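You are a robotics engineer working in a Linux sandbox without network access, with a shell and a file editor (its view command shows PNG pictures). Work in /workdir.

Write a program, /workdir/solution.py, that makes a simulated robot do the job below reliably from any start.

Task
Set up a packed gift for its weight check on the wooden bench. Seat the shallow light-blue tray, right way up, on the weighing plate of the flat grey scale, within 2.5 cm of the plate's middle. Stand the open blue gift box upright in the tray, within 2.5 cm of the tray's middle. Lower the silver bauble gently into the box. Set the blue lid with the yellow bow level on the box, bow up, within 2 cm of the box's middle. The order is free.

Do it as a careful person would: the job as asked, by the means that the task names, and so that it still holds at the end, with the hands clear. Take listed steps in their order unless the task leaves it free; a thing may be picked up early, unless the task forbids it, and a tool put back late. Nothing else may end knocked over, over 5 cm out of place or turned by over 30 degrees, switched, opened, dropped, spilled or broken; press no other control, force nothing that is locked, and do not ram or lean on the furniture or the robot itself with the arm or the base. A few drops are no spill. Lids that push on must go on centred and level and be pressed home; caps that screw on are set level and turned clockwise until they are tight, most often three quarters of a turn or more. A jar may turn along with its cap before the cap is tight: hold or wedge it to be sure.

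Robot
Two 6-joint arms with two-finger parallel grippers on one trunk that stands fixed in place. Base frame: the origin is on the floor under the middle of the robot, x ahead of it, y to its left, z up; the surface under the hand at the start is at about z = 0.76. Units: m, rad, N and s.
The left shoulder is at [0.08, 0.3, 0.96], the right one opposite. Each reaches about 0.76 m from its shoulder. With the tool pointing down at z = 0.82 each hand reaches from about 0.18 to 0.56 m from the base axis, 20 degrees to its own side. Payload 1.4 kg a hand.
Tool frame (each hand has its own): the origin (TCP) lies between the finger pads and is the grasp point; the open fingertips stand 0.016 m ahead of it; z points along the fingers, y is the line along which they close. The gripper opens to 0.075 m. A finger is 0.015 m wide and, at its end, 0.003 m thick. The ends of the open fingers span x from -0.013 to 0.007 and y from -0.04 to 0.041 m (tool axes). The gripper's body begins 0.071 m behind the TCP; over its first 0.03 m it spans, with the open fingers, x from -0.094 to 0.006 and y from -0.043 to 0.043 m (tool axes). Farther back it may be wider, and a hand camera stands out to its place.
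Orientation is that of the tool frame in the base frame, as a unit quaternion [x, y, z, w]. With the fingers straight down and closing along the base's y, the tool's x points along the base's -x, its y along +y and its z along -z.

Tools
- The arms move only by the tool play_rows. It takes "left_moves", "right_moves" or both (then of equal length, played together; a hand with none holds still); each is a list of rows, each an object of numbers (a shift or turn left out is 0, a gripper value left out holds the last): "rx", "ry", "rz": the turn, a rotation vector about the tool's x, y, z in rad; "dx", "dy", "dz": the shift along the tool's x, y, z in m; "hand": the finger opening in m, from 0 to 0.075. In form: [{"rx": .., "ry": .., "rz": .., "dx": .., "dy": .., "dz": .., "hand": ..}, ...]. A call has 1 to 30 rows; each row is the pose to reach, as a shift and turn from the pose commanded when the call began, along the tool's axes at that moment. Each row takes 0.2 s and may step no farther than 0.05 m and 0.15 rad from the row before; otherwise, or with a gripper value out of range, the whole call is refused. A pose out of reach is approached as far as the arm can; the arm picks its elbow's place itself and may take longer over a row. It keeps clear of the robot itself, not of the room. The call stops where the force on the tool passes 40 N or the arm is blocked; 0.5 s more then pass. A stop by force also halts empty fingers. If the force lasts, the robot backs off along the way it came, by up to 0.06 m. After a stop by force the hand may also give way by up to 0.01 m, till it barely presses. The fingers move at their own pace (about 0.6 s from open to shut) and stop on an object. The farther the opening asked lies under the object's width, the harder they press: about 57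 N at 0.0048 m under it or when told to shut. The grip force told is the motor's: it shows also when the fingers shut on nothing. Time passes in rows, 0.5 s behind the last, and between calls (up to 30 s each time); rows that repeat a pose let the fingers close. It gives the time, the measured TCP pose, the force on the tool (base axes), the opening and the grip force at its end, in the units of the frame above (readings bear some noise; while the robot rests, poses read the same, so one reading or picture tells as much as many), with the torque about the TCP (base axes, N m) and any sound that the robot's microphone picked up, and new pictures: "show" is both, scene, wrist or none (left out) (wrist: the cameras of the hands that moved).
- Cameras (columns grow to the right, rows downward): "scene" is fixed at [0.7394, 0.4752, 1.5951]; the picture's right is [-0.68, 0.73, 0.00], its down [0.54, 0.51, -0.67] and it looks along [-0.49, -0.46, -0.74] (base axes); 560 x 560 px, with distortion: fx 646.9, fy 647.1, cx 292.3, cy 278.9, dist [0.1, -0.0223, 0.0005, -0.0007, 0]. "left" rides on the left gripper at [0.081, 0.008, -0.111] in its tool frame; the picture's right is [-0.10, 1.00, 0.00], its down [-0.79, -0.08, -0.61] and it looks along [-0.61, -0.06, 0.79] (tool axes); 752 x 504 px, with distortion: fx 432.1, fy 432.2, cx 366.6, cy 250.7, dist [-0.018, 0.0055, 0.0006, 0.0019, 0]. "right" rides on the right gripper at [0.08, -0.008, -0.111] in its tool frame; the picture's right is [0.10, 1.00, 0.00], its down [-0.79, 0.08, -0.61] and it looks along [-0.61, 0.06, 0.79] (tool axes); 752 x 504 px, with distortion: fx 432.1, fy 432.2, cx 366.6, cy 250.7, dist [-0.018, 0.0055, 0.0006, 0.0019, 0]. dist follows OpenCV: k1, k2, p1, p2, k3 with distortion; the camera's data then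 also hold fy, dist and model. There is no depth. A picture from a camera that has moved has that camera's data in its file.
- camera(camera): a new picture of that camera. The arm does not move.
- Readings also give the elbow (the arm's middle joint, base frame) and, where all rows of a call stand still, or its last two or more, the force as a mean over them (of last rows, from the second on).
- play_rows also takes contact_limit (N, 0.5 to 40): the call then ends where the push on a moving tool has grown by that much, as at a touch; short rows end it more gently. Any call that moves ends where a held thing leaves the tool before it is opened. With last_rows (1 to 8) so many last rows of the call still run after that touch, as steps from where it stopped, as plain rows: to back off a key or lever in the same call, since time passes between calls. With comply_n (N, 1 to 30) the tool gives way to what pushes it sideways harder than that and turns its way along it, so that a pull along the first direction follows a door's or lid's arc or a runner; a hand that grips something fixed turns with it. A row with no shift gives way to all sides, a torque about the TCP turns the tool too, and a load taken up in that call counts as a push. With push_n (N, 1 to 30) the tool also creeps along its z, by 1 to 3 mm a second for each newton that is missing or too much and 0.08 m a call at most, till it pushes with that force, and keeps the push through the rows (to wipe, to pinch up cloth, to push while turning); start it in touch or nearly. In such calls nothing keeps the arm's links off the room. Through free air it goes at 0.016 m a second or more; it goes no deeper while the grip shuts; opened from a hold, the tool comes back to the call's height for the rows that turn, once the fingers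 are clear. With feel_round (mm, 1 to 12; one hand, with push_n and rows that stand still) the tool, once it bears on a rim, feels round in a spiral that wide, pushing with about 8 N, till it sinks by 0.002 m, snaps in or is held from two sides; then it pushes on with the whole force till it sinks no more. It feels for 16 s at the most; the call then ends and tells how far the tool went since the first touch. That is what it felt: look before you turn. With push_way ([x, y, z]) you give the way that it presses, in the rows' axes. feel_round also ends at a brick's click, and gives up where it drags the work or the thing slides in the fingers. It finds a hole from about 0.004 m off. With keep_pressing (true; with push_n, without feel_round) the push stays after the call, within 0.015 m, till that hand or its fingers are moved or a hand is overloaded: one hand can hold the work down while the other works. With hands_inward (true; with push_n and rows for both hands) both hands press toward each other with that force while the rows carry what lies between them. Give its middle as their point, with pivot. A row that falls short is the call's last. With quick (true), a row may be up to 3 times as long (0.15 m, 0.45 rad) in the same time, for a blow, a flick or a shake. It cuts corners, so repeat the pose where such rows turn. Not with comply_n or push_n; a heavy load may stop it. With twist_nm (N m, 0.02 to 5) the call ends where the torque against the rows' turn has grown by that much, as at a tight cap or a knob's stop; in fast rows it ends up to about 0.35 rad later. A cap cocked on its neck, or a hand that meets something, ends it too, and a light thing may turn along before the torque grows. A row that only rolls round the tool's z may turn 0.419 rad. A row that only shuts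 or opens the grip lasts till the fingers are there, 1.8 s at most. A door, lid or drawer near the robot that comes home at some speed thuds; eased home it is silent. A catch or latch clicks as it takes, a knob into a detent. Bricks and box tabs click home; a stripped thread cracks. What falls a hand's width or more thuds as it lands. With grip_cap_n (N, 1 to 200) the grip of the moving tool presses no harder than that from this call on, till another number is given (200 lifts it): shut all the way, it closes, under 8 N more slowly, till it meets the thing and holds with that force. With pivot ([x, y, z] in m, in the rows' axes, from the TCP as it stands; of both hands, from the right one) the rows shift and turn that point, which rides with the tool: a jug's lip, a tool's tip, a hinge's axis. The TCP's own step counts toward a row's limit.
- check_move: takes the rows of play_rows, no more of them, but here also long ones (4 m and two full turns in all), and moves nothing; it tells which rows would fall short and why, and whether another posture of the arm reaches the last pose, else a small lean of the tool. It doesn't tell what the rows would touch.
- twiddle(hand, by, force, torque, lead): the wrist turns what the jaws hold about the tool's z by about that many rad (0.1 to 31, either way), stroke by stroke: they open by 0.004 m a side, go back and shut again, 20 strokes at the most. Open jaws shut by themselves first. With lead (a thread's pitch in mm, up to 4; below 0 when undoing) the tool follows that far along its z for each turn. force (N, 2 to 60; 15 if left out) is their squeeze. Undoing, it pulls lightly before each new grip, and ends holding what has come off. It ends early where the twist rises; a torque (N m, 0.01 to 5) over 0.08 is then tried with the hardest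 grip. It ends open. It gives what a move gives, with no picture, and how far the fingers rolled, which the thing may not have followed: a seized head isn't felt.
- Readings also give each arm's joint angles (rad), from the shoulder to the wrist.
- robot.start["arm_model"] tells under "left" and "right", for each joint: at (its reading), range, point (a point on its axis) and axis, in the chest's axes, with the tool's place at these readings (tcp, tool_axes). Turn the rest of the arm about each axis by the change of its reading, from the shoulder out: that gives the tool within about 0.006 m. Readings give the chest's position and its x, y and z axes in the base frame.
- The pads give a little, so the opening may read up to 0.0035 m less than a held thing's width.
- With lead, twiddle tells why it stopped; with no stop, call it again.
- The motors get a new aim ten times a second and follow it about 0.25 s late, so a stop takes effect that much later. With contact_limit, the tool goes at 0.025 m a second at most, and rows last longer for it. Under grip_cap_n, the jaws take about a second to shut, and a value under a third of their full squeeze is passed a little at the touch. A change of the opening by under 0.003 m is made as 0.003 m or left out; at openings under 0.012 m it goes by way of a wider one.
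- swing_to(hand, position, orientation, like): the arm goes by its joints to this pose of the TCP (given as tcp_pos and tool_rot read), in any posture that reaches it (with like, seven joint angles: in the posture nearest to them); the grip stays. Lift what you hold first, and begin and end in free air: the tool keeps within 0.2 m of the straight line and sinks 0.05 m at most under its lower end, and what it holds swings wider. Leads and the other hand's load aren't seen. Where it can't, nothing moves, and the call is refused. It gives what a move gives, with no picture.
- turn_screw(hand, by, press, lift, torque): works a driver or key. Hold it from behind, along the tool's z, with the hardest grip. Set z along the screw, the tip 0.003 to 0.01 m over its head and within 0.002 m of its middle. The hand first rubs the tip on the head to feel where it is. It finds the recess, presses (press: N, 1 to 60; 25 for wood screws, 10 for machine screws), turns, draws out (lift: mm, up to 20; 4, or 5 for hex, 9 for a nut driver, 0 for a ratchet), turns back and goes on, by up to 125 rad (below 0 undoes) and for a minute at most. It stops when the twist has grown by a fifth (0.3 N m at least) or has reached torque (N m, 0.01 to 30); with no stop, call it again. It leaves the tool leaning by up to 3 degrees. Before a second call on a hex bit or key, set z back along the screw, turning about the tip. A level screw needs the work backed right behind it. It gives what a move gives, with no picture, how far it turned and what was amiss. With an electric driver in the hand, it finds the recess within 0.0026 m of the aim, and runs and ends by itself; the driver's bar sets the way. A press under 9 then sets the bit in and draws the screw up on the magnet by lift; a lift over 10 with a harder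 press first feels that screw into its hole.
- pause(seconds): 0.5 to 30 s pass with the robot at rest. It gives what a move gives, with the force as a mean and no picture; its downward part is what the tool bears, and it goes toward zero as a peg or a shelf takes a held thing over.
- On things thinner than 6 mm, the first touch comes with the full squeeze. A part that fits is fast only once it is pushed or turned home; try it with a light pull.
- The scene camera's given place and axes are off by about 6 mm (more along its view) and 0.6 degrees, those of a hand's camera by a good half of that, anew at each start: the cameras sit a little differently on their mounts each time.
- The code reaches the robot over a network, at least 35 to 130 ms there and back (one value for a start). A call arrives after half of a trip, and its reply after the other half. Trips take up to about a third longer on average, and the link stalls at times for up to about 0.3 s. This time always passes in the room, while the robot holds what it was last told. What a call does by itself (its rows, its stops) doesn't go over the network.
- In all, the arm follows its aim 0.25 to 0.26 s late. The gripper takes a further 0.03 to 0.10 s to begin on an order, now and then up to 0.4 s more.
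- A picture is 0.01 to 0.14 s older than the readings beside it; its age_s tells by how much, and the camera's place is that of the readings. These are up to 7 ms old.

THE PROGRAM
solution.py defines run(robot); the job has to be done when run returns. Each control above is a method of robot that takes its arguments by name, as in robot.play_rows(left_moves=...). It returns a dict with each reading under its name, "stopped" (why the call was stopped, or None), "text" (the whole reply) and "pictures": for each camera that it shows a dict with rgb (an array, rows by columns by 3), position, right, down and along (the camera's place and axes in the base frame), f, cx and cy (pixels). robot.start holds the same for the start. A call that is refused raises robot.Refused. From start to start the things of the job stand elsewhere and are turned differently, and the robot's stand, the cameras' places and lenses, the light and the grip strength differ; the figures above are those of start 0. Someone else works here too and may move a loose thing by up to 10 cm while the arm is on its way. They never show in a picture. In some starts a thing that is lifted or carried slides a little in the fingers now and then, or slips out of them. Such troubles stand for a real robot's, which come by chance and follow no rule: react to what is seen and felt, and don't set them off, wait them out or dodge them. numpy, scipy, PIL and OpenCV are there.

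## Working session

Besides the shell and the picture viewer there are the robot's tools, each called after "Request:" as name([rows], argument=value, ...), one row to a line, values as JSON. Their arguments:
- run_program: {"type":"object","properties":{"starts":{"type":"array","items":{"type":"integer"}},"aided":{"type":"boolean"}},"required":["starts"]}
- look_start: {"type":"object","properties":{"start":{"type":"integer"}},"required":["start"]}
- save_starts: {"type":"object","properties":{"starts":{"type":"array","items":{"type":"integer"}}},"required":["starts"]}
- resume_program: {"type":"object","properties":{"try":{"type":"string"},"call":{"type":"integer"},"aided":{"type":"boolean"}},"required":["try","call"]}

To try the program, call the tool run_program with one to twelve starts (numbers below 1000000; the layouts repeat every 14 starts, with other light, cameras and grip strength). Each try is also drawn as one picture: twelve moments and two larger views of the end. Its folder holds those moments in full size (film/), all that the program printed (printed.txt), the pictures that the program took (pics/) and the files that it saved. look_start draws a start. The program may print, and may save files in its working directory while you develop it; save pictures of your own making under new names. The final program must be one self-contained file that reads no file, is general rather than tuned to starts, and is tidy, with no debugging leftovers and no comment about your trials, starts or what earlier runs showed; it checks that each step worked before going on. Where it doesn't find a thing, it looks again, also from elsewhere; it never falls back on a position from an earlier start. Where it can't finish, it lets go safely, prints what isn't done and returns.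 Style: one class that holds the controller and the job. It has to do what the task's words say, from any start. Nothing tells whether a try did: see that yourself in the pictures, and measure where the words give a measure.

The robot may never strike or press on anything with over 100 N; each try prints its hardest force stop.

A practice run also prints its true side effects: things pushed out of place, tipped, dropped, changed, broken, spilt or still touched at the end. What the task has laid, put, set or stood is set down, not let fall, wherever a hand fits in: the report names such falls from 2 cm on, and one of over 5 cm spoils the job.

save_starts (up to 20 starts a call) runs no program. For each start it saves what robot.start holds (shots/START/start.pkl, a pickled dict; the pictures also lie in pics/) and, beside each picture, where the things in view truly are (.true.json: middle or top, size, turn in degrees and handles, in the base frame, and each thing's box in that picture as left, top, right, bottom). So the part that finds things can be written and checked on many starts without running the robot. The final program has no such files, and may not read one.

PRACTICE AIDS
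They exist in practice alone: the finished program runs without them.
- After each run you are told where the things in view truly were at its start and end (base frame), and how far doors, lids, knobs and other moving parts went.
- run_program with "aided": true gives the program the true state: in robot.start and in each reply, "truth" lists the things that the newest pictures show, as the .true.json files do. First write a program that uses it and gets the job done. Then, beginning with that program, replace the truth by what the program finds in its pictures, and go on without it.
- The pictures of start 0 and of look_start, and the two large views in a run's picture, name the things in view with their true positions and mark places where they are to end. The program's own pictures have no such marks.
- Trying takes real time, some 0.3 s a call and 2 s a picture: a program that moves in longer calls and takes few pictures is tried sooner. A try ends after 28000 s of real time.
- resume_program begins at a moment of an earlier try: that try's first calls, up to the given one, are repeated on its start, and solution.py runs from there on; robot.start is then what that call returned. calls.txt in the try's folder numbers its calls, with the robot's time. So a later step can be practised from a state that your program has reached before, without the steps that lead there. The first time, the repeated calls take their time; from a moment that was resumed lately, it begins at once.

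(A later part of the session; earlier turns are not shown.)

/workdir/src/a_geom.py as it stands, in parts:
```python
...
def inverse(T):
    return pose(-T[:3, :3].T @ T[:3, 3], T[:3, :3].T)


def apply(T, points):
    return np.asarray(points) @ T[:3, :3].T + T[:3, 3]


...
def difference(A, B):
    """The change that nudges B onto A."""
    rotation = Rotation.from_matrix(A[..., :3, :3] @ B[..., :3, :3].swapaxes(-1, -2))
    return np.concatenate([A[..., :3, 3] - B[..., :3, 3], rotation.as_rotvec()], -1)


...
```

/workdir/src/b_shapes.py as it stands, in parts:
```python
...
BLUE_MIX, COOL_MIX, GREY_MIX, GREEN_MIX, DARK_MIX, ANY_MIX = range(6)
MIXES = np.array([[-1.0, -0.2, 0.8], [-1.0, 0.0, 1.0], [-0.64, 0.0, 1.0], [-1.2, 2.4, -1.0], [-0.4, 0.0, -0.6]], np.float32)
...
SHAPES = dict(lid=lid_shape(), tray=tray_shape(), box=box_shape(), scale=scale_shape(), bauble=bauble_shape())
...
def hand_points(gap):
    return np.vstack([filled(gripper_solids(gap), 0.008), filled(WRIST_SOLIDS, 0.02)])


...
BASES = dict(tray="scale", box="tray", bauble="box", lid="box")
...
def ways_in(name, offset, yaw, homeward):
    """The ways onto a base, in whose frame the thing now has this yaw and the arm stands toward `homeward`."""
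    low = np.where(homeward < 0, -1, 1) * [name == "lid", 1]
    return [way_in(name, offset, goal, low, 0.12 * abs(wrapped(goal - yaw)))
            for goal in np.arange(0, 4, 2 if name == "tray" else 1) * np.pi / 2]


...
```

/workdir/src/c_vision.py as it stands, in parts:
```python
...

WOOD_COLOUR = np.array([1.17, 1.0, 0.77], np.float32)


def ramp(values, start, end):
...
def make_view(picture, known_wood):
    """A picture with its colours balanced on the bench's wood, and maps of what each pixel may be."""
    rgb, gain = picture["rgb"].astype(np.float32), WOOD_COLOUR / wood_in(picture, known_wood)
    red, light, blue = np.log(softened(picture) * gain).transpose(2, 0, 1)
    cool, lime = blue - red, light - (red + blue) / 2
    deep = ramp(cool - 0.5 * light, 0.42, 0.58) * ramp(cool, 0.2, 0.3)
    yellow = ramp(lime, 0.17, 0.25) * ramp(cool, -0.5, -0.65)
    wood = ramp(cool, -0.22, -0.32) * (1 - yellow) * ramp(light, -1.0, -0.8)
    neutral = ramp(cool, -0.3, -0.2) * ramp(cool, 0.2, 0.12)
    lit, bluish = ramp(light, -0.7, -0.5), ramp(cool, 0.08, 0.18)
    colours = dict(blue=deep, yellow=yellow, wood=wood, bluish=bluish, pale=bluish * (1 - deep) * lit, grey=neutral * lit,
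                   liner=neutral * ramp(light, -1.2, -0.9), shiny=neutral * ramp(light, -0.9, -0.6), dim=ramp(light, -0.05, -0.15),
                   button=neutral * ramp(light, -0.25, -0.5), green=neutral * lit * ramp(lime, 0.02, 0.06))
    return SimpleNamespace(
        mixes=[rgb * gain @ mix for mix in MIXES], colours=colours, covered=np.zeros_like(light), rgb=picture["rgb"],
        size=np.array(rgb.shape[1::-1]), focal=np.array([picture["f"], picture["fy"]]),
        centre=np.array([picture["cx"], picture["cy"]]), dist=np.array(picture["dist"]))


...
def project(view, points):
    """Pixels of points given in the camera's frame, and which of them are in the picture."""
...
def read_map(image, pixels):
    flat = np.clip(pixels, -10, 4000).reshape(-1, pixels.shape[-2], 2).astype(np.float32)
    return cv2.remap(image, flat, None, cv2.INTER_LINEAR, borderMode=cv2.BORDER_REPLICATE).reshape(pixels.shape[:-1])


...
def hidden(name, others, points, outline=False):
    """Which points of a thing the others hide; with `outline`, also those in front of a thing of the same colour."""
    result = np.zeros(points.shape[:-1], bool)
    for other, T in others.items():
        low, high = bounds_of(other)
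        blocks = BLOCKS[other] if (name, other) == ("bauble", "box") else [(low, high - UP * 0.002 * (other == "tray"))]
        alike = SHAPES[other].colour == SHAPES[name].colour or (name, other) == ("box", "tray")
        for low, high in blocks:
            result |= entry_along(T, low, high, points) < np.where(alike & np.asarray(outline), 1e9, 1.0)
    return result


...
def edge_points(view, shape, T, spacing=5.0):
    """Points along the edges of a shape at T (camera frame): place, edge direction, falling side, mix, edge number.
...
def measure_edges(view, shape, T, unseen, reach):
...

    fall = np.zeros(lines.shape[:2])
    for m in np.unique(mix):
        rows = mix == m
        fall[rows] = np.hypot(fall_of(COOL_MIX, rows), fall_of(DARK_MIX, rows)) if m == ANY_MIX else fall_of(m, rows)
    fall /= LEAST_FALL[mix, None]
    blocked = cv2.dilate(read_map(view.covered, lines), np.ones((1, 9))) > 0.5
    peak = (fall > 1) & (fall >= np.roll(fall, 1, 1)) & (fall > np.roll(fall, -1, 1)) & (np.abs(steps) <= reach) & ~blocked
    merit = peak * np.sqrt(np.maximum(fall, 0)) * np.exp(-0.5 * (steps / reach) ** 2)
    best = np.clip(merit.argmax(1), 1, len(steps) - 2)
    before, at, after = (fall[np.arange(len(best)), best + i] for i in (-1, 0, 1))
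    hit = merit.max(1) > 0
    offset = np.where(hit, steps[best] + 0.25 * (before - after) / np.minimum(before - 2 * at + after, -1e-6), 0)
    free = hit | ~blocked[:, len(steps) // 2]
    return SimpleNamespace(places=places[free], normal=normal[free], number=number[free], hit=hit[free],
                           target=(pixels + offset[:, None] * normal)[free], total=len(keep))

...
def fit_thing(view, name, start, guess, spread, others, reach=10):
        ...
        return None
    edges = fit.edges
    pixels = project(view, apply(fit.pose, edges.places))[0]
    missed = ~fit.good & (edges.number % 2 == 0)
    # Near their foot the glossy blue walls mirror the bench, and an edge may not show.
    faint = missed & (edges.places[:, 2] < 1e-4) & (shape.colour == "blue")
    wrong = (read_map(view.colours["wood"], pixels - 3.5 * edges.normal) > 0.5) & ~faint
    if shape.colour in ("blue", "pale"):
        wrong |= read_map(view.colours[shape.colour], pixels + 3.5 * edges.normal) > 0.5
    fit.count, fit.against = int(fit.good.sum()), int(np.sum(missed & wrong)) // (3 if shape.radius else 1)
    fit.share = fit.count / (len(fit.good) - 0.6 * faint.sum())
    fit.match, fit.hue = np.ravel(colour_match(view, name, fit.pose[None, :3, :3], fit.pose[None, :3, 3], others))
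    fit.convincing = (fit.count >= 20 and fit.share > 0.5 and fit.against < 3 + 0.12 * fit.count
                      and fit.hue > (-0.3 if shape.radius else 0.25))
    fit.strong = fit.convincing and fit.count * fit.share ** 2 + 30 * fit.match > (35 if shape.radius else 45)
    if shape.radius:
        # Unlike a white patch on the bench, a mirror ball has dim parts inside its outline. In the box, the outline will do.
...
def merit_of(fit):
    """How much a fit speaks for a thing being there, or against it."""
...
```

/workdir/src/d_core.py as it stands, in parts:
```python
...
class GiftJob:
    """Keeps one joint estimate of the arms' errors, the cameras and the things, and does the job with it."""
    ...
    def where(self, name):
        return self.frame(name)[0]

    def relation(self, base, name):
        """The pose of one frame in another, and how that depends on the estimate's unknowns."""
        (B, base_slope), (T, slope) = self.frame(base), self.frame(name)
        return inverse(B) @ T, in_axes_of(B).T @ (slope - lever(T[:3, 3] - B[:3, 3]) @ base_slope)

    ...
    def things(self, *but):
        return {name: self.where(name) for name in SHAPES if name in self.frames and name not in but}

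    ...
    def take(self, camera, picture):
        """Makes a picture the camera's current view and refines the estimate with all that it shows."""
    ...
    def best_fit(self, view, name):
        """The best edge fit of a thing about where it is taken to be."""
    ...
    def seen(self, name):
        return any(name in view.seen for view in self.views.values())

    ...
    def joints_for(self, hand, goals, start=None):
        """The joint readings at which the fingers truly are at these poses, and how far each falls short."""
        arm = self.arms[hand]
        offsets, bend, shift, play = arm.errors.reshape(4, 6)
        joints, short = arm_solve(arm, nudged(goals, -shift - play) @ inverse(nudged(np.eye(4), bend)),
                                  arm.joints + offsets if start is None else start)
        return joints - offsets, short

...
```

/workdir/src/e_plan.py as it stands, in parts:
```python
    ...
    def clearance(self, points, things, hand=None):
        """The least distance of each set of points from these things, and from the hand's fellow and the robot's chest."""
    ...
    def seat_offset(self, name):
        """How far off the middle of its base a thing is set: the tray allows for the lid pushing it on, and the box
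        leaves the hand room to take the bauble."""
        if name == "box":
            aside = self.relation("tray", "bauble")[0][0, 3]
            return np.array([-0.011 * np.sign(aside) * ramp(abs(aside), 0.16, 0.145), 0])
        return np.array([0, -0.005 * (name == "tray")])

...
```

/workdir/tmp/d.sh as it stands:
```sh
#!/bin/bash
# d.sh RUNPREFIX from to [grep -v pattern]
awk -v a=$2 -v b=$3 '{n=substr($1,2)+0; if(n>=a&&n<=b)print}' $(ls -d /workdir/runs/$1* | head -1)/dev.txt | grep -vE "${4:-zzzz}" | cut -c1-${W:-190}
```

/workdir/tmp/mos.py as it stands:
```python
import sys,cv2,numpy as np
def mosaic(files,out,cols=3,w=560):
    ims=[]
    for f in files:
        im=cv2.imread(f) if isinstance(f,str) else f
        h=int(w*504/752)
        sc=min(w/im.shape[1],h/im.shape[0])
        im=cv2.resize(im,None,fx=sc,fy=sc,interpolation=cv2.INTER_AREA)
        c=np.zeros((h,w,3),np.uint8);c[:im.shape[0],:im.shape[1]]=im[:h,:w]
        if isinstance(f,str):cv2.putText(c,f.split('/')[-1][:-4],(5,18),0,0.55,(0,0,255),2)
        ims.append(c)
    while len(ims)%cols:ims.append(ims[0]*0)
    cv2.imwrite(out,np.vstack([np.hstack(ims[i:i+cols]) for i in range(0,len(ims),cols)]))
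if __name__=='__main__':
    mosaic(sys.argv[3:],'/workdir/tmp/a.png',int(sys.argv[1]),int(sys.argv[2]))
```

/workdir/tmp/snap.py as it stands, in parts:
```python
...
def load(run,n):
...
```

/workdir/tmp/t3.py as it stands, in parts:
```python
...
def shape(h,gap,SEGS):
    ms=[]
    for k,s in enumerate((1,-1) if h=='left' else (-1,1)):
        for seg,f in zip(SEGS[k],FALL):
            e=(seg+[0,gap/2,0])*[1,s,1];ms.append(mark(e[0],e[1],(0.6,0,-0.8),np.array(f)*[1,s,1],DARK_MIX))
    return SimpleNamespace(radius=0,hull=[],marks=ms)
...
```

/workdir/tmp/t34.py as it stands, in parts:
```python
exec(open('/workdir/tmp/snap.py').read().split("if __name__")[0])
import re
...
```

View /workdir/runs/027_start48/film.png

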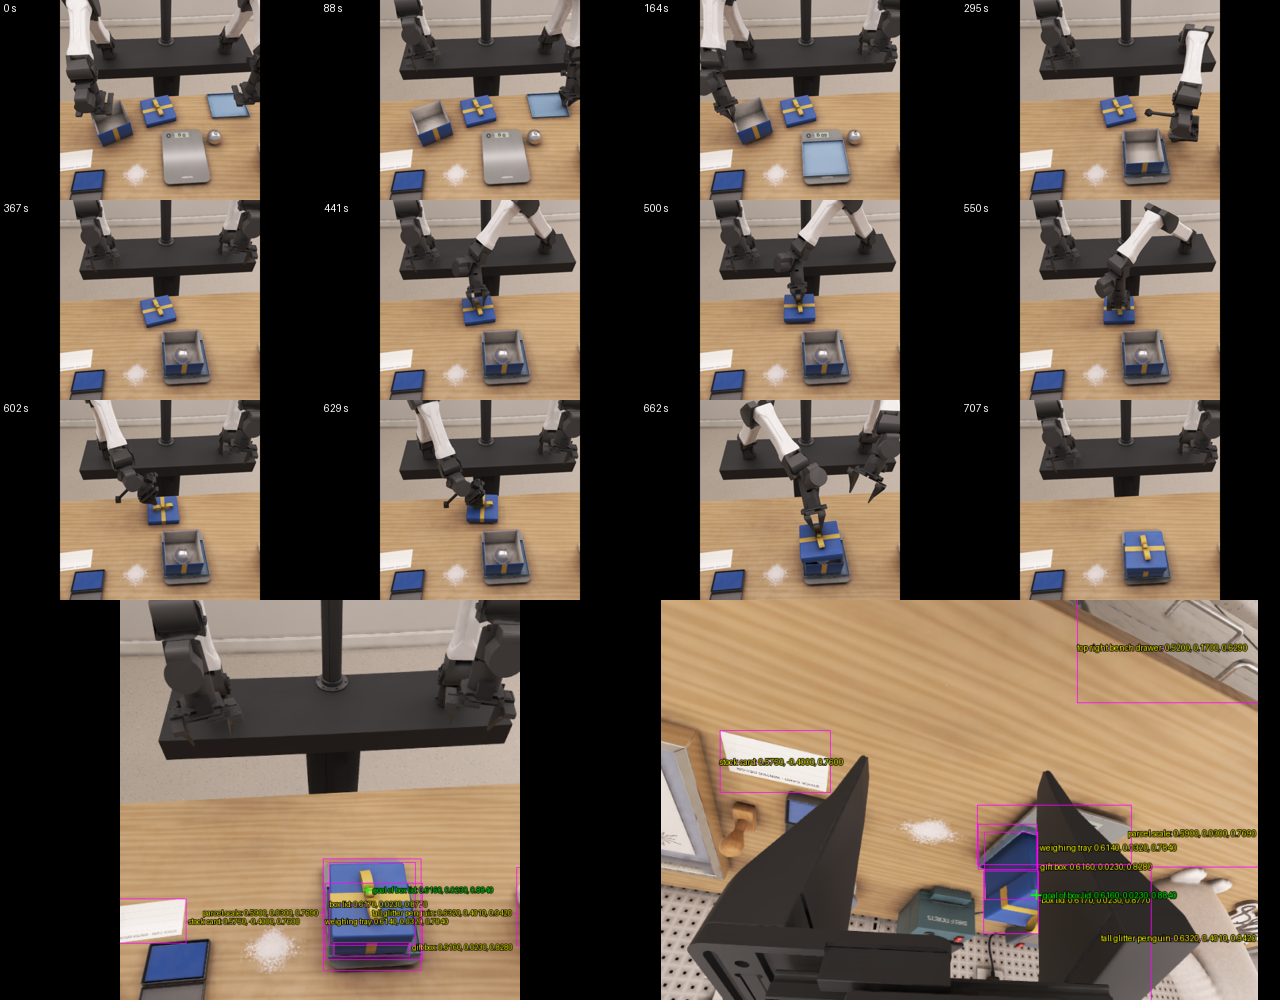

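```bash
cd /workdir; cat > tmp/t39.py <<'E'
exec(open('/workdir/tmp/off.py').read())
run,N,name,hand=sys.argv[1:5]
s=pickle.load(open('/workdir/shots/0/start.pkl','rb'));j=GiftJob(SimpleNamespace(start=s))
j.frames,j.arms,j.spread,j.readings,j.vouched,j.placed,j.put_aside_at,j.free,j.hold,j.handled=pickle.load(open(f'/workdir/runs/{run}/state{int(N):03d}.pkl','rb'))
grip=inverse(j.frames[name].pose);base=j.where(BASES[name]);homeward=apply(inverse(base),j.arms[hand].points[0])[:2]
hd=lambda T:np.degrees(np.arctan2(-T[0,1],T[1,1]));tl=lambda T:np.degrees(np.arccos(-T[2,2]))
for w in ways_in(name,j.seat_offset(name),0,homeward):
    for P in w.poses:
        T=base@P@grip;q,sh=j.joints_for(hand,T,j.arms[hand].at)
        if sh<0.02:print(T[:3,3]*1000,'hd %.0f tl %.0f'%(hd(T),tl(T)),q,'%.4f'%sh,j.clearance(apply(T,hand_points(0.026)),j.things(name,BASES[name]),hand))
print(j.arms[hand].errors)
E
python3 tmp/t39.py 027_start48 170 lid left; python3 tmp/t39.py 027_start25 20 tray left; W=170 tmp/d.sh 027_start18 0 45 | grep -vE 'seek|look' | head -60
```

```text
[584.17  41.86 956.71] hd -84 tl 48 [ 0.3   1.08  0.4   1.14  0.82 -0.96] 0.0000 0.08386389954199903
[584.16  41.83 931.71] hd -84 tl 48 [ 0.3   1.    0.65  0.96  0.82 -0.96] 0.0000 0.05918785051771411
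[595.07  30.74 931.72] hd -84 tl 48 [ 0.31  1.22  0.24  1.15  0.82 -0.95] 0.0007 0.05701352997182873
[573.59  28.21 957.17] hd 5 tl 47 [0.53 0.71 1.11 0.55 1.88 0.6 ] 0.0000 0.08321361298393969
[573.58  28.18 932.17] hd 5 tl 47 [0.53 0.72 1.2  0.45 1.88 0.6 ] 0.0000 0.059394694423137454
[584.49  17.09 932.18] hd 5 tl 47 [0.53 0.79 1.07 0.51 1.89 0.6 ] 0.0000 0.05584263166607863
[593.54   7.86 912.86] hd 6 tl 40 [0.55 1.22 0.27 1.06 1.93 0.58] 0.0021 0.036482690085715405
[587.59  13.9  898.86] hd 6 tl 40 [0.55 1.07 0.61 0.87 1.93 0.58] 0.0000 0.023106809641985266
[ 0.02  0.    0.    0.02  0.03 -0.01  0.    0.   -0.   -0.    0.01  0.03 -0.   -0.    0.   -0.   -0.02  0.01  0.   -0.   -0.    0.    0.   -0.  ]
[477.31 -15.88 820.7 ] hd -89 tl 9 [ 0.69  1.29  0.38  1.31  1.48 -0.88] 0.0000 0.06515557974077286
[477.3 -15.9 808.7] hd -89 tl 9 [ 0.69  1.27  0.47  1.24  1.48 -0.88] 0.0000 0.0619299974404476
[477.3  -15.91 798.7 ] hd -89 tl 9 [ 0.69  1.26  0.52  1.2   1.48 -0.88] 0.0000 0.05838426296611059
[-0.01  0.    0.01  0.03 -0.02  0.   -0.   -0.   -0.   -0.   -0.   -0.    0.    0.   -0.   -0.    0.    0.   -0.   -0.   -0.   -0.    0.   -0.  ]
#0 SURVEY
#1 glide left 159 to [270. 270. 980.] top 980 err [-0.3 -0.1  0.2 -0.2 -0.1 -0.2] F [0.3, -0.5, -1.3] gap 0.0751
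#2 glide right 171 to [ 270. -270.  980.] top 980 err [ 0.4  0.1 -0.3  0.3  0.2 -0.2] F [0.0, -0.5, -2.2] gap 0.0751
#5    truth tray [0.504, 0.295, 0.766] [0.76, 0.772] -90.0 0 est [508.4 297.6 760. ] yaw 90.1 lean 0.2
#5    truth box [0.556, -0.221, 0.808] [0.76, 0.857] 19.0 0 est [ 558.1 -220.2  759.8] yaw 18.4 lean 0.0
#5    truth bauble [0.711, 0.164, 0.797] [0.76, 0.835] 55.0 0 est [716.  165.2 790.1] yaw 0.5 lean 0.0
#5    truth lid [0.421, 0.087, 0.786] [0.76, 0.812] -3.0 0 est [424.7  89.4 758.6] yaw -3.0 lean 0.6
#5 placed set()
#5 PLAN tray left tilt 41>41 hd 0>-0 at [-26.  84.] seat [ 0. -5.  0.] c2.15
#5 PICK tray left [481.8 381.1 780.1]
#6 glide left 265 to [456. 381. 835.] top 989 err [-2.7 -1.8 -4.7 -0.5  1.  -0. ] F [-1.5, -0.7, 0.4] gap 0.0238
#8    truth tray [0.504, 0.295, 0.766] [0.76, 0.772] -90.0 0 est [513.8 295.7 759.6] yaw 90.3 lean 0.3
#9 glide left 51 to [487. 379. 805.] top 842 err [ 2.3  1.5  1.3  0.1 -0.2 -0. ] F [-3.7, -0.6, -0.5] gap 0.0238
#10 settle 2 calls miss 0.6 [ 0.  -1.2 -0.4  0.3 -0.3  0.1]
#12    truth tray [0.504, 0.295, 0.766] [0.76, 0.772] -90.0 0 est [513.9 295.7 759.4] yaw 90.4 lean 0.4
#13 glide left 27 to [487. 379. 780.] top 807 err [-0.2  0.5 -0.1 -0.  -0.1  0. ] F [0.3, -0.2, 2.3] gap 0.0238
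#13 settle 1 calls miss 0.4 [ 0.2 -0.5  0.1  0.   0.1 -0. ]
#15    truth tray [0.504, 0.295, 0.766] [0.76, 0.772] -90.0 0 est [510.9 294.8 750.5] yaw 90.8 lean 2.0
#22 settle 7 calls miss 5.8 [-7.2 -1.1 -4.4  0.   1.1  0.1]
#24    truth tray [0.508, 0.294, 0.766] [0.76, 0.772] -91.0 0 est [510.1 296.5 751.8] yaw 90.3 lean 2.3
#31 settle 7 calls miss 4.8 [-6.1 -1.1 -3.3  0.3  0.6 -0.2]
#33    truth tray [0.507, 0.293, 0.766] [0.76, 0.772] -90.0 0 est [510.3 296.4 751.8] yaw 90.2 lean 2.3
#33 SAY Trouble: the left hand does not come to the tray.
#33 SURVEY
#34 glide left 19 to [489. 381. 797.] top 797 err [ -8.9  -2.7 -13.6  -0.7   2.7  -0.1] F [0.7, -0.1, -1.7] gap 0.0238
#36 glide left 311 to [270. 270. 980.] top 980 err [-5.6  0.2 -4.9  0.2  1.9 -0.5] F [-1.9, 1.6, -2.4] gap 0.0745
#39    truth tray [0.506, 0.293, 0.766] [0.76, 0.772] -90.0 0 est [509.3 297.  751.9] yaw 90.2 lean 2.2
#39    truth box [0.556, -0.221, 0.808] [0.76, 0.857] 19.0 0 est [ 561.4 -221.7  759.8] yaw 18.3 lean 0.1
#39    truth bauble [0.711, 0.164, 0.797] [0.76, 0.835] 55.0 0 est [719.7 162.8 790.7] yaw 0.5 lean 0.0
#39    truth lid [0.421, 0.087, 0.786] [0.76, 0.812] -3.0 0 est [428.9  88.  758.6] yaw -3.1 lean 0.3
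#39 placed set()
#39 PLAN tray left tilt 39>41 hd 0>-0 at [-26.  84.] seat [ 0. -5.  0.] c3.08
#39 PICK tray left [483.1 379.9 774.4]
#40 glide left 270 to [458. 379. 830.] top 976 err [-1.3 -3.7 -1.7 -0.1 -0.2  0.3] F [-0.7, 1.0, 1.4] gap 0.0245
#42    truth tray [0.506, 0.293, 0.766] [0.76, 0.772] -90.0 0 est [508.1 294.5 758.3] yaw 90.4 lean 1.3
#43 glide left 35 to [480. 378. 803.] top 829 err [ 1.4 -1.1  0.7 -0.1 -0.2 -0.1] F [-1.5, 0.1, 2.8] gap 0.0245
#43 settle 1 calls miss 0.9 [-1.4  1.1 -0.7  0.1  0.2  0.1]
#45    truth tray [0.506, 0.293, 0.766] [0.76, 0.772] -90.0 0 est [510.6 294.5 756.9] yaw 90.1 lean 1.5
```

```bash
cd /workdir; W=200 tmp/d.sh 027_start18 5 47 | grep -E 'look|seek'; cat tmp/snap.py; grep -hA22 'PLAN lid' runs/02[0-7]*/dev.txt | grep -E 'in hand' | cut -c1-100 | head -50
```

```text
#5 look right pic 5  lid:82/1/0.99/0.84/s3 tray:57/0/1.00/0.62/s6 box:60/0/1.00/0.98/s4 scale:43/0/1.00/0.94/s2
#7 look scene pic 6  lid:65/0/0.99/0.98/s1 tray:45/0/0.69/0.59/s3 box:89/0/0.98/0.98/s1 scale:98/0/1.00/0.92/s1 bauble:32/0/0.80/0.97/s1
#8 look left pic 7  tray:121/1/0.85/0.52/s26 scale:35/0/1.00/0.85/s3 bauble:52/0/0.93/0.84/s27
#11 look scene pic 8  lid:65/0/0.99/0.98/s1 tray:40/0/0.67/0.56/s2 box:90/0/0.99/0.98/s1 scale:98/0/1.00/0.92/s1 bauble:29/1/0.72/0.97/s1
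#12 look left pic 9  tray:134/0/0.95/0.58/s9 scale:22/0/1.00/0.66/s1 bauble:60/0/1.00/0.66/s12
#14 look scene pic 10  lid:65/0/0.99/0.98/s1 tray:39/0/0.66/0.64/s2 box:90/0/0.99/0.98/s1 scale:98/0/1.00/0.93/s0 bauble:29/1/0.72/0.97/s1
#15 look left pic 11  tray:105/1/0.80/0.83/s92 (scale:19/0/1.00/0.48) bauble:59/0/0.97/0.65/s6
#23 look scene pic 12  lid:65/0/0.99/0.98/s1 tray:39/0/0.66/0.63/s14 box:89/0/0.98/0.98/s0 scale:98/0/1.00/0.92/s0 bauble:29/1/0.72/0.97/s1
#24 look left pic 13  tray:97/1/0.78/0.81/s13 (scale:18/0/1.00/0.45) bauble:60/0/0.98/0.65/s3
#32 look scene pic 14  lid:65/0/0.99/0.98/s1 tray:39/0/0.66/0.63/s3 box:91/0/1.00/0.98/s0 scale:98/0/1.00/0.92/s0 bauble:29/1/0.72/0.97/s1
#33 look left pic 15  tray:104/1/0.82/0.81/s4 (scale:19/0/1.00/0.48) bauble:61/0/1.00/0.64/s4
#37 look scene pic 16  lid:65/0/0.99/0.98/s1 tray:48/0/0.74/0.68/s3 box:90/0/0.99/0.98/s0 scale:98/0/1.00/0.93/s0 bauble:28/0/0.70/0.97/s1
#38 look left pic 17  lid:91/0/1.00/0.92/s2 (tray:64/2/0.70/0.82) box:38/0/0.97/0.73/s1 scale:35/0/1.00/0.98/s3 bauble:37/0/0.90/0.82/s3
#39 look right pic 18  lid:83/1/0.99/0.85/s7 (tray:29/3/0.48/0.70) box:60/0/1.00/0.98/s0 scale:45/0/1.00/0.92/s1
#41 look scene pic 19  lid:65/0/0.99/0.98/s0 tray:49/0/0.75/0.57/s3 box:91/0/1.00/0.98/s0 scale:98/0/1.00/0.93/s0 bauble:31/0/0.78/0.97/s1
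#42 look left pic 20  tray:136/0/0.91/0.51/s47 scale:33/0/1.00/0.83/s2 bauble:55/0/0.96/0.76/s4
#44 look scene pic 21  lid:65/0/0.99/0.98/s0 tray:56/0/0.92/0.55/s8 box:91/0/1.00/0.99/s0 scale:98/0/1.00/0.93/s0 bauble:31/1/0.78/0.97/s1
#45 look left pic 22  tray:134/0/1.00/0.56/s6 scale:25/0/1.00/0.63/s1 bauble:60/0/0.98/0.65/s1
exec(open('/workdir/tmp/off.py').read())
def load(run,n):
    d=sorted(glob.glob(f'/workdir/runs/{run}*'))[0]
    camera,pic,state=pickle.load(open(f'{d}/snap{n:03d}.pkl','rb'));pic['rgb']=cv2.imdecode(pic['rgb'],1)
    j=GiftJob(SimpleNamespace(start=START));j.frames,j.arms,j.spread,j.readings=pickle.loads(state)
    for c in j.wood:
        q=pickle.load(open(f'{d}/snap000{c}.pkl','rb'))[1];j.wood[c]=wood_in(dict(rgb=cv2.imdecode(q['rgb'],1)))
    for h,a in j.arms.items():
        if not hasattr(a,'read'):j.note_readings(h);a.mount=inverse(a.read)@camera_pose(pic)
    return j,camera,pic
START=pickle.load(open('/workdir/shots/0/start.pkl','rb'))
def draw(j,camera,only=None,dots=True):
    v=j.views[camera];sc=2 if camera=='scene' else 1.5;im=cv2.resize(v.rgb[:,:,::-1],None,fx=sc,fy=sc,interpolation=cv2.INTER_CUBIC);txt=''
    cov=cv2.resize(v.covered,im.shape[1::-1])>0.5
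    im[cov]=im[cov]*[1,0.8,1]+[0,0,20]*(im[cov]<230)
    for n in j.things():
        f=v.seen.get(n) or j.best_fit(v,n)
        if f is None or (only and n not in only):continue
        txt+=(' %s:%d/%d/%.2f/%.2f/%.2f' if n in v.seen else ' (%s:%d/%d/%.2f/%.2f/%.2f)')%(n,f.count,f.against,f.share,f.match,f.hue)
        px=project(v,apply(f.pose,f.edges.places))[0]
        if dots:
          for t,h,g in zip(px,f.edges.hit,f.good):
            cv2.circle(im,tuple(((t+0.5)*sc*16-8).astype(int)),24,(0,255,0) if g else (0,0,255) if h else (255,0,255),-1,cv2.LINE_AA,4)
    if camera=='scene':
        c=project(v,apply(inverse(j.where('scene')),j.where(only[0] if only else 'scale')[:3,3]+UP*0.04))[0]*sc
        x,y=int(np.clip(c[0]-282,0,im.shape[1]-564)),int(np.clip(c[1]-189,0,im.shape[0]-378));im=cv2.resize(im[y:y+378,x:x+564],None,fx=2,fy=2)
    else:im=np.ascontiguousarray(im[::-1,::-1])
    return im,txt
if __name__=='__main__':
    ims=[];only=[a for a in sys.argv[2:] if a in SHAPES]
    for n in [int(a) for a in sys.argv[2:] if a.isdigit()]:
        j,camera,pic=load(sys.argv[1],n);j.take(camera,pic);im,txt=draw(j,camera,only,'-n' not in sys.argv);print(n,camera,txt)
        cv2.putText(im,str(n),(5,30),0,1,(0,0,255),2);ims.append(im)
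    cols=1 if len(ims)==1 else 2 if len(ims)<=4 else 3
    mosaic(ims,'/workdir/tmp/a.png',cols,{1:1100,2:750,3:600}[cols])
#198    in hand [ 1.8 -0.7  2.7  0.1 -1.9  5.7]
#174    in hand [-0.1 -1.7 -0.8  0.2 -0.1  6.1]
#161    in hand [ 1.1  1.9 -0.2  0.3  0.4  5.5]
#192    in hand [-0.4  1.4  0.1 -0.5 -1.1  6.2]
#169    in hand [-0.6  1.1 -0.6 -0.1 -0.6  5.7]
#156    in hand [-0.2 -0.8  0.4 -0.2  1.7  6.9]
#170    in hand [ 0.5 -1.  -0.4 -0.3 -0.5  5.3]
#171    in hand [-0.1 -1.9  0.1 -0.1 -0.2  5.9]
#157    in hand [ 0.9  1.  -0.6 -0.1  0.5  7.9]
#149    in hand [-0.4 -1.8  0.5  0.2  0.1  6.5]
#164    in hand [ 1.   0.9 -0.  -0.1 -0.1  6.5]
#178    in hand [ 0.3 -1.6  1.  -0.1 -0.6  5.5]
#209    in hand [-0.7 -0.1  1.4 -0.9  0.8  7.6]
#192    in hand [-0.6 -0.9  1.  -0.   0.5  4.7]
#165    in hand [-0.4  2.3 -0.9 -0.7 -0.5  1.7]
#170    in hand [-0.6 -1.7 -0.6 -0.3  1.5  6.4]
#193    in hand [ 1.1 -1.5 -2.   0.1 -0.   4.8]
#218    in hand [ 0.7 -2.   0.6  0.4 -0.3  3.9]
#247    in hand [-0.1 -1.2 -4.4  0.2  0.5  2.9]
```

```bash
cd /workdir; python3 tmp/snap.py 027_start18 12 15 14 45 tray
```

```text
12 left  tray:134/0/0.95/0.51/0.58
15 left  tray:105/1/0.80/0.58/0.83
14 scene  tray:39/0/0.66/0.62/0.64
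45 left  tray:134/0/1.00/0.50/0.56
```

View /workdir/tmp/a.png

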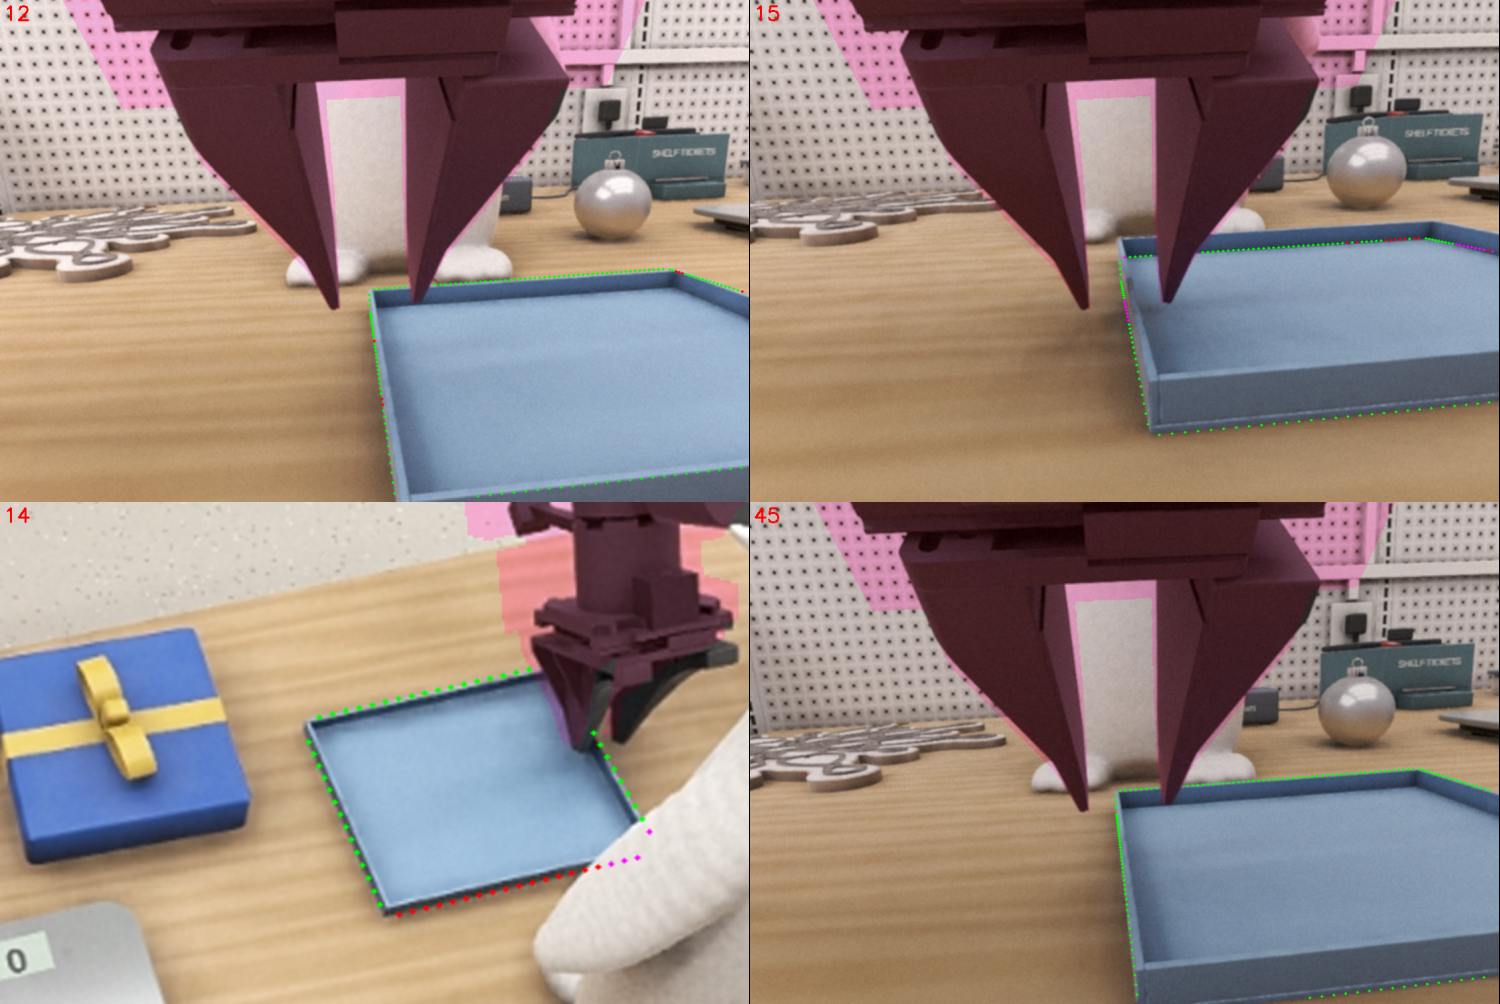

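```bash
cd /workdir; cat > tmp/t40.py <<'E'
import sys;a=sys.argv;sys.argv=a[:1]
exec(open('/workdir/tmp/snap.py').read().split("if __name__")[0])
run,name=a[1],a[2];ims=[]
for n in map(int,a[3:]):
    j,camera,pic=load(run,n);tr=j.track;j.track=lambda *a:None;j.take(camera,pic);v=j.views[camera]
    ft=fit_thing
    def spy(view,nm,start,guess,spread,others,reach=10):
        f=ft(view,nm,start,guess,spread,others,reach)
        if f is not None:print(n,nm,'reach %.0f'%reach,'start',difference(start,guess)*1000,'fit',difference(f.pose,guess)*1000,f.count,f.against,'%.2f %.2f %.2f'%(f.share,f.match,f.hue),'merit %.0f'%merit_of(f),'sd',np.sqrt(np.diag(spread))*1000)
        return f
    fit_thing=spy;j.best_fit(v,name);fit_thing=ft
    im=cv2.resize(v.rgb[:,:,::-1],None,fx=1.5,fy=1.5)
    for m in j.things():
        G=j.relation(v.camera,m)[0];e=edge_points(v,SHAPES[m],G)
        if e:
            for t in project(v,apply(G,e[0]))[0]:cv2.circle(im,tuple(((t+0.5)*1.5*16-8).astype(int)),24,(0,0,255),-1,cv2.LINE_AA,4)
    ims.append(np.ascontiguousarray(im[::-1,::-1]))
mosaic(ims,'/workdir/tmp/a.png',2,750)
E
python3 tmp/t40.py 027_start18 tray 8 12 15 42
```

```text
8 tray reach 6 start [0. 0. 0. 0. 0. 0.] fit [ 1.05  0.1   0.09 -1.68 -6.87  4.85] 33 116 0.20 0.19 0.15 merit -0 sd [ 4.92  5.73  7.17 13.25 17.12 20.72]
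8 tray reach 50 start [0. 0. 0. 0. 0. 0.] fit [  0.77 -11.83   5.01  29.45  -7.26   6.61] 121 1 0.85 0.52 0.52 merit 126 sd [ 4.92  5.73  7.17 13.25 17.12 20.72]
8 tray reach 25 start [ -3.5   -8.19   0.98 -21.08  -5.52  12.2 ] fit [  0.77 -11.82   4.99  29.49  -7.29   6.55] 121 1 0.85 0.52 0.52 merit 126 sd [ 4.92  5.73  7.17 13.25 17.12 20.72]
12 tray reach 6 start [0. 0. 0. 0. 0. 0.] fit [-0.43 -2.63 -0.91 15.42 -3.08  4.24] 134 0 0.95 0.51 0.58 merit 153 sd [2.02 2.31 2.52 9.63 9.82 9.81]
15 tray reach 6 start [0. 0. 0. 0. 0. 0.] fit [-0.99  0.76  0.73 15.7  -4.74  6.17] 91 1 0.73 0.37 0.48 merit 83 sd [1.49 1.68 1.98 8.28 8.01 8.07]
15 tray reach 21 start [0. 0. 0. 0. 0. 0.] fit [-1.97  0.8   0.28 20.69  7.24  7.92] 105 0 0.85 0.36 0.51 merit 107 sd [1.49 1.68 1.98 8.28 8.01 8.07]
15 tray reach 10 start [-2.04 -8.06  3.63 -2.98  1.04 -3.  ] fit [-2.89 -9.86 -0.53 14.    1.17  7.1 ] 105 1 0.80 0.58 0.83 merit 110 sd [1.49 1.68 1.98 8.28 8.01 8.07]
42 tray reach 6 start [0. 0. 0. 0. 0. 0.] fit [-2.13 -1.85  0.71 11.46 -1.96 -3.1 ] 114 0 0.76 0.70 0.86 merit 122 sd [ 2.39  2.52  2.61 11.6  11.34 11.86]
42 tray reach 22 start [0. 0. 0. 0. 0. 0.] fit [ -2.24   4.41  -3.45 -44.88  -1.19  -2.  ] 136 0 0.91 0.50 0.51 merit 149 sd [ 2.39  2.52  2.61 11.6  11.34 11.86]
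42 tray reach 11 start [ 6.03 -0.35  5.82  8.85  3.72 10.24] fit [-2.13 -1.84  0.67 11.6  -1.99 -3.16] 115 0 0.77 0.70 0.86 merit 123 sd [ 2.39  2.52  2.61 11.6  11.34 11.86]
```

View /workdir/tmp/a.png

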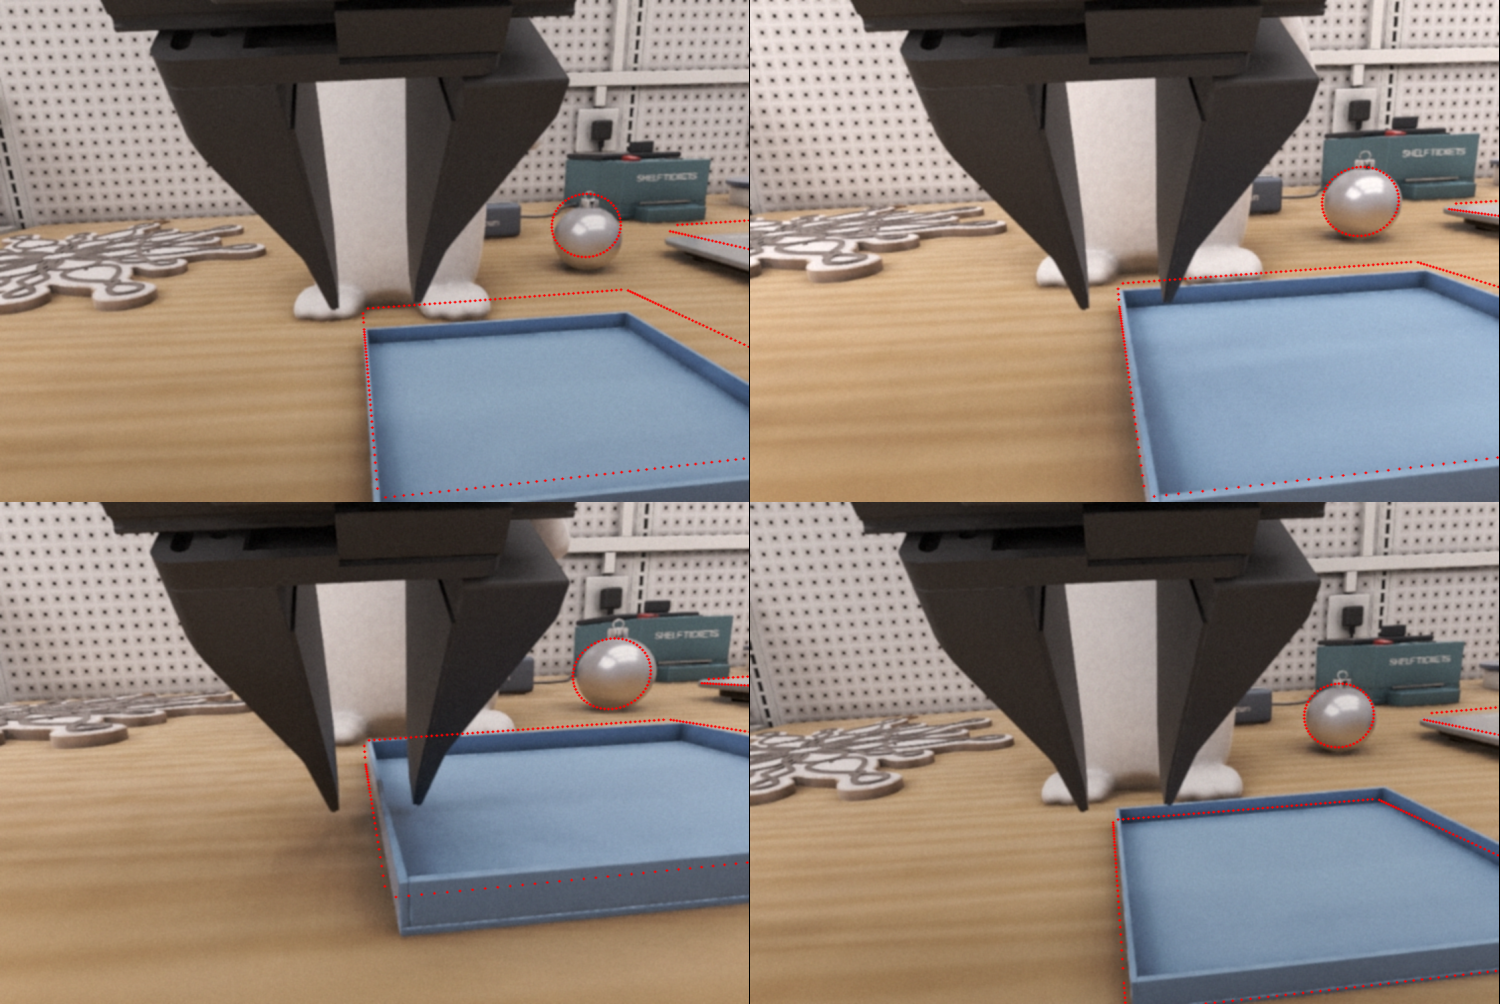

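```bash
cd /workdir; cat tmp/t33.py; echo ------; cat tmp/t34.py
```

```text
exec(open('/workdir/tmp/snap.py').read().split("if __name__")[0])
import re
for spec in sys.argv[1:]:
    run,ns=spec.split(':');d=sorted(glob.glob(f'/workdir/runs/{run}*'))[0];L=open(d+'/dev.txt').read().split('\n')
    for n in map(int,ns.split(',')):
        j,c,p=load(run,n);j.take(c,p);im,txt=draw(j,c)
        old=[l for l in L if l.startswith('#%d look'%n)][0]
        print(run,n,'OLD',re.sub(r'/s\d+','',old.split('  ',1)[-1]),'\n       NEW',txt)
------
exec(open('/workdir/tmp/snap.py').read().split("if __name__")[0])
import re
out={}
for run in sys.argv[2:]:
    d=sorted(glob.glob(f'/workdir/runs/{run}*'))[0]
    for l in open(d+'/dev.txt'):
        m=re.match(r'#(\d+) look (left|right)',l)
        if m and int(m[1]):
            j,c,p=load(run,int(m[1]))
            near=[n for n in j.things() if np.linalg.norm(j.relation(c+'_camera',n)[0][:3,3])<0.22]
            if not near:continue
            j.take(c,p);v=j.views[c]
            for n in near:
                f=v.seen.get(n) or j.best_fit(v,n)
                if f is not None:out[run,int(m[1]),n]=(n in v.seen,f.count,f.against,round(f.share,2),round(getattr(f,'surprise',0)),j.relation(c,n)[0])
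pickle.dump(out,open(sys.argv[1],'wb'))
```

```bash
cd /workdir; python3 - <<'E'
p='src/c_vision.py';s=open(p).read()
s=s.replace('''mixes=[rgb * gain @ mix for mix in MIXES], colours=colours,''','''mixes=[rgb * gain @ mix for mix in MIXES], colours=colours, cool=cool,''')
s=s.replace('''    merit = peak * np.sqrt(''','''    # At an edge of a blue thing the hue has to change too, not the shade alone.
    cool = read_map(view.cool, lines)
    peak &= (np.roll(cool, 5, 1) - np.roll(cool, -5, 1) > 0.12) | (mix[:, None] > COOL_MIX)
    merit = peak * np.sqrt(''')
s=s.replace('''        wrong |= read_map(view.colours[shape.colour], pixels + 3.5 * edges.normal) > 0.5''','''        wrong |= read_map(view.colours[shape.colour.replace("pale", "bluish")], pixels + 3.5 * edges.normal) > 0.5''')
s=s.replace('''        alike = SHAPES[other].colour == SHAPES[name].colour or (name, other) == ("box", "tray")
''','''        alike = other in ALIKE.get(name, ())
''')
s=s.replace('''WOOD_COLOUR = np.array([1.17, 1.0, 0.77], np.float32)
''','''WOOD_COLOUR = np.array([1.17, 1.0, 0.77], np.float32)
ALIKE = dict(tray=("box", "lid"), box=("tray", "lid"), lid=("box",))
''')
s=s.replace("also those in front of a thing of the same colour.","also those in front of a thing that is alike in colour.")
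open(p,'w').write(s)
E
cat > tmp/t41.py <<'E'
# regression: old (logged) against new fits
exec(open('/workdir/tmp/snap.py').read().split("if __name__")[0])
import re
tot={}
for run in sys.argv[1:]:
    d=sorted(glob.glob(f'/workdir/runs/{run}*'))[0]
    for l in open(d+'/dev.txt'):
        m=re.match(r'#(\d+) look (\w+)',l)
        if not(m and int(m[1])):continue
        n=int(m[1])
        if m[2]=='scene' and n%3:continue
        j,c,p=load(run,n);j.take(c,p);v=j.views[c]
        old={a:(int(b),int(g),float(s),int(u)) for a,b,g,s,u in re.findall(r' (\w+):(\d+)/(\d+)/([\d.]+)/[-\d.]+/s(\d+)',l)}
        for name in ('tray','box','lid'):
            f=v.seen.get(name);new=f and (f.count,f.against,round(f.share,2),round(f.surprise));o=old.get(name)
            t=tot.setdefault(name,np.zeros(4));t+=[bool(o),bool(new),o[0] if o and new else 0,new[0] if o and new else 0]
            if bool(o)!=bool(new) or o and (abs(o[3]-new[3])>8 or abs(o[0]-new[0])>0.2*o[0]+3):
                g=f or j.best_fit(v,name)
                print(run,n,c,name,'old',o,'new',new or g and '(%d/%d/%.2f/%.2f)'%(g.count,g.against,g.share,g.hue),flush=True)
print(tot)
E
export OMP_NUM_THREADS=1; time (python3 tmp/t41.py 027_start18 027_start25 027_start14 > tmp/o1.txt 2>&1 & python3 tmp/t41.py 027_start26 027_start35 027_start48 > tmp/o2.txt 2>&1; wait); cat tmp/o1.txt tmp/o2.txt
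```

```text
027_start18 15 left tray old (105, 1, 0.8, 92) new (85/27/0.69/0.50)
027_start18 24 left tray old (97, 1, 0.78, 13) new (42/66/0.34/0.82)
027_start18 33 left tray old (104, 1, 0.82, 4) new (46/66/0.37/0.81)
027_start18 94 right box old (68, 0, 0.96, 5) new (75, 0, np.float64(1.0), 27)
027_start18 192 right box old None new (38, 0, np.float64(0.62), 3)
027_start18 196 right box old (34, 2, 0.69, 11) new (32, 1, np.float64(0.59), 2)
027_start18 196 right lid old (110, 11, 0.69, 65) new (95, 8, np.float64(0.73), 6)
027_start18 208 right box old (36, 0, 0.86, 13) new (21/0/0.50/0.97)
027_start18 208 right lid old None new (84, 9, np.float64(0.6), 16)
027_start18 240 scene tray old (27, 0, 0.9, 6) new (17/0/1.00/0.93)
027_start25 78 left tray old (58, 0, 0.64, 19) new (39, 0, np.float64(0.98), 7)
027_start25 81 scene tray old (41, 0, 0.85, 4) new (33/10/0.69/0.55)
027_start25 82 left tray old None new (42, 0, np.float64(1.0), 9)
027_start25 192 right tray old None new (22, 0, np.float64(1.0), 4)
027_start14 180 left tray old (26, 0, 1.0, 1) new None
{'tray': array([ 138.,  134., 8185., 8110.]), 'box': array([  152.,   152., 11037., 10903.]), 'lid': array([ 120.,  121., 9801., 9754.])}
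027_start26 47 left tray old (92, 0, 0.89, 52) new (60/9/0.55/0.34)
027_start26 52 left tray old (92, 0, 0.72, 92) new (128, 0, np.float64(1.0), 92)
027_start26 54 scene tray old (60, 0, 0.73, 10) new (57/24/0.70/0.40)
027_start26 71 left tray old (103, 1, 0.76, 16) new (122/0/1.00/0.23)
027_start26 192 right tray old (24, 0, 1.0, 18) new (24, 0, np.float64(1.0), 0)
027_start35 5 right tray old (31, 0, 0.7, 1) new (30/14/0.68/0.93)
027_start35 112 left box old None new (38, 5, np.float64(0.53), 1)
027_start35 213 scene box old (20, 0, 1.0, 4) new (17/0/1.00/0.93)
027_start48 159 left box old (42, 8, 0.76, 2) new (41/8/0.75/0.91)
027_start48 218 left box old (36, 7, 0.59, 0) new (36/7/0.59/0.93)
{'tray': array([  181.,   177., 10129., 10148.]), 'box': array([  170.,   168., 11434., 11212.]), 'lid': array([  167.,   167., 16078., 16060.])}
real	2m22.491s
user	4m23.050s
sys	0m0.685s
```

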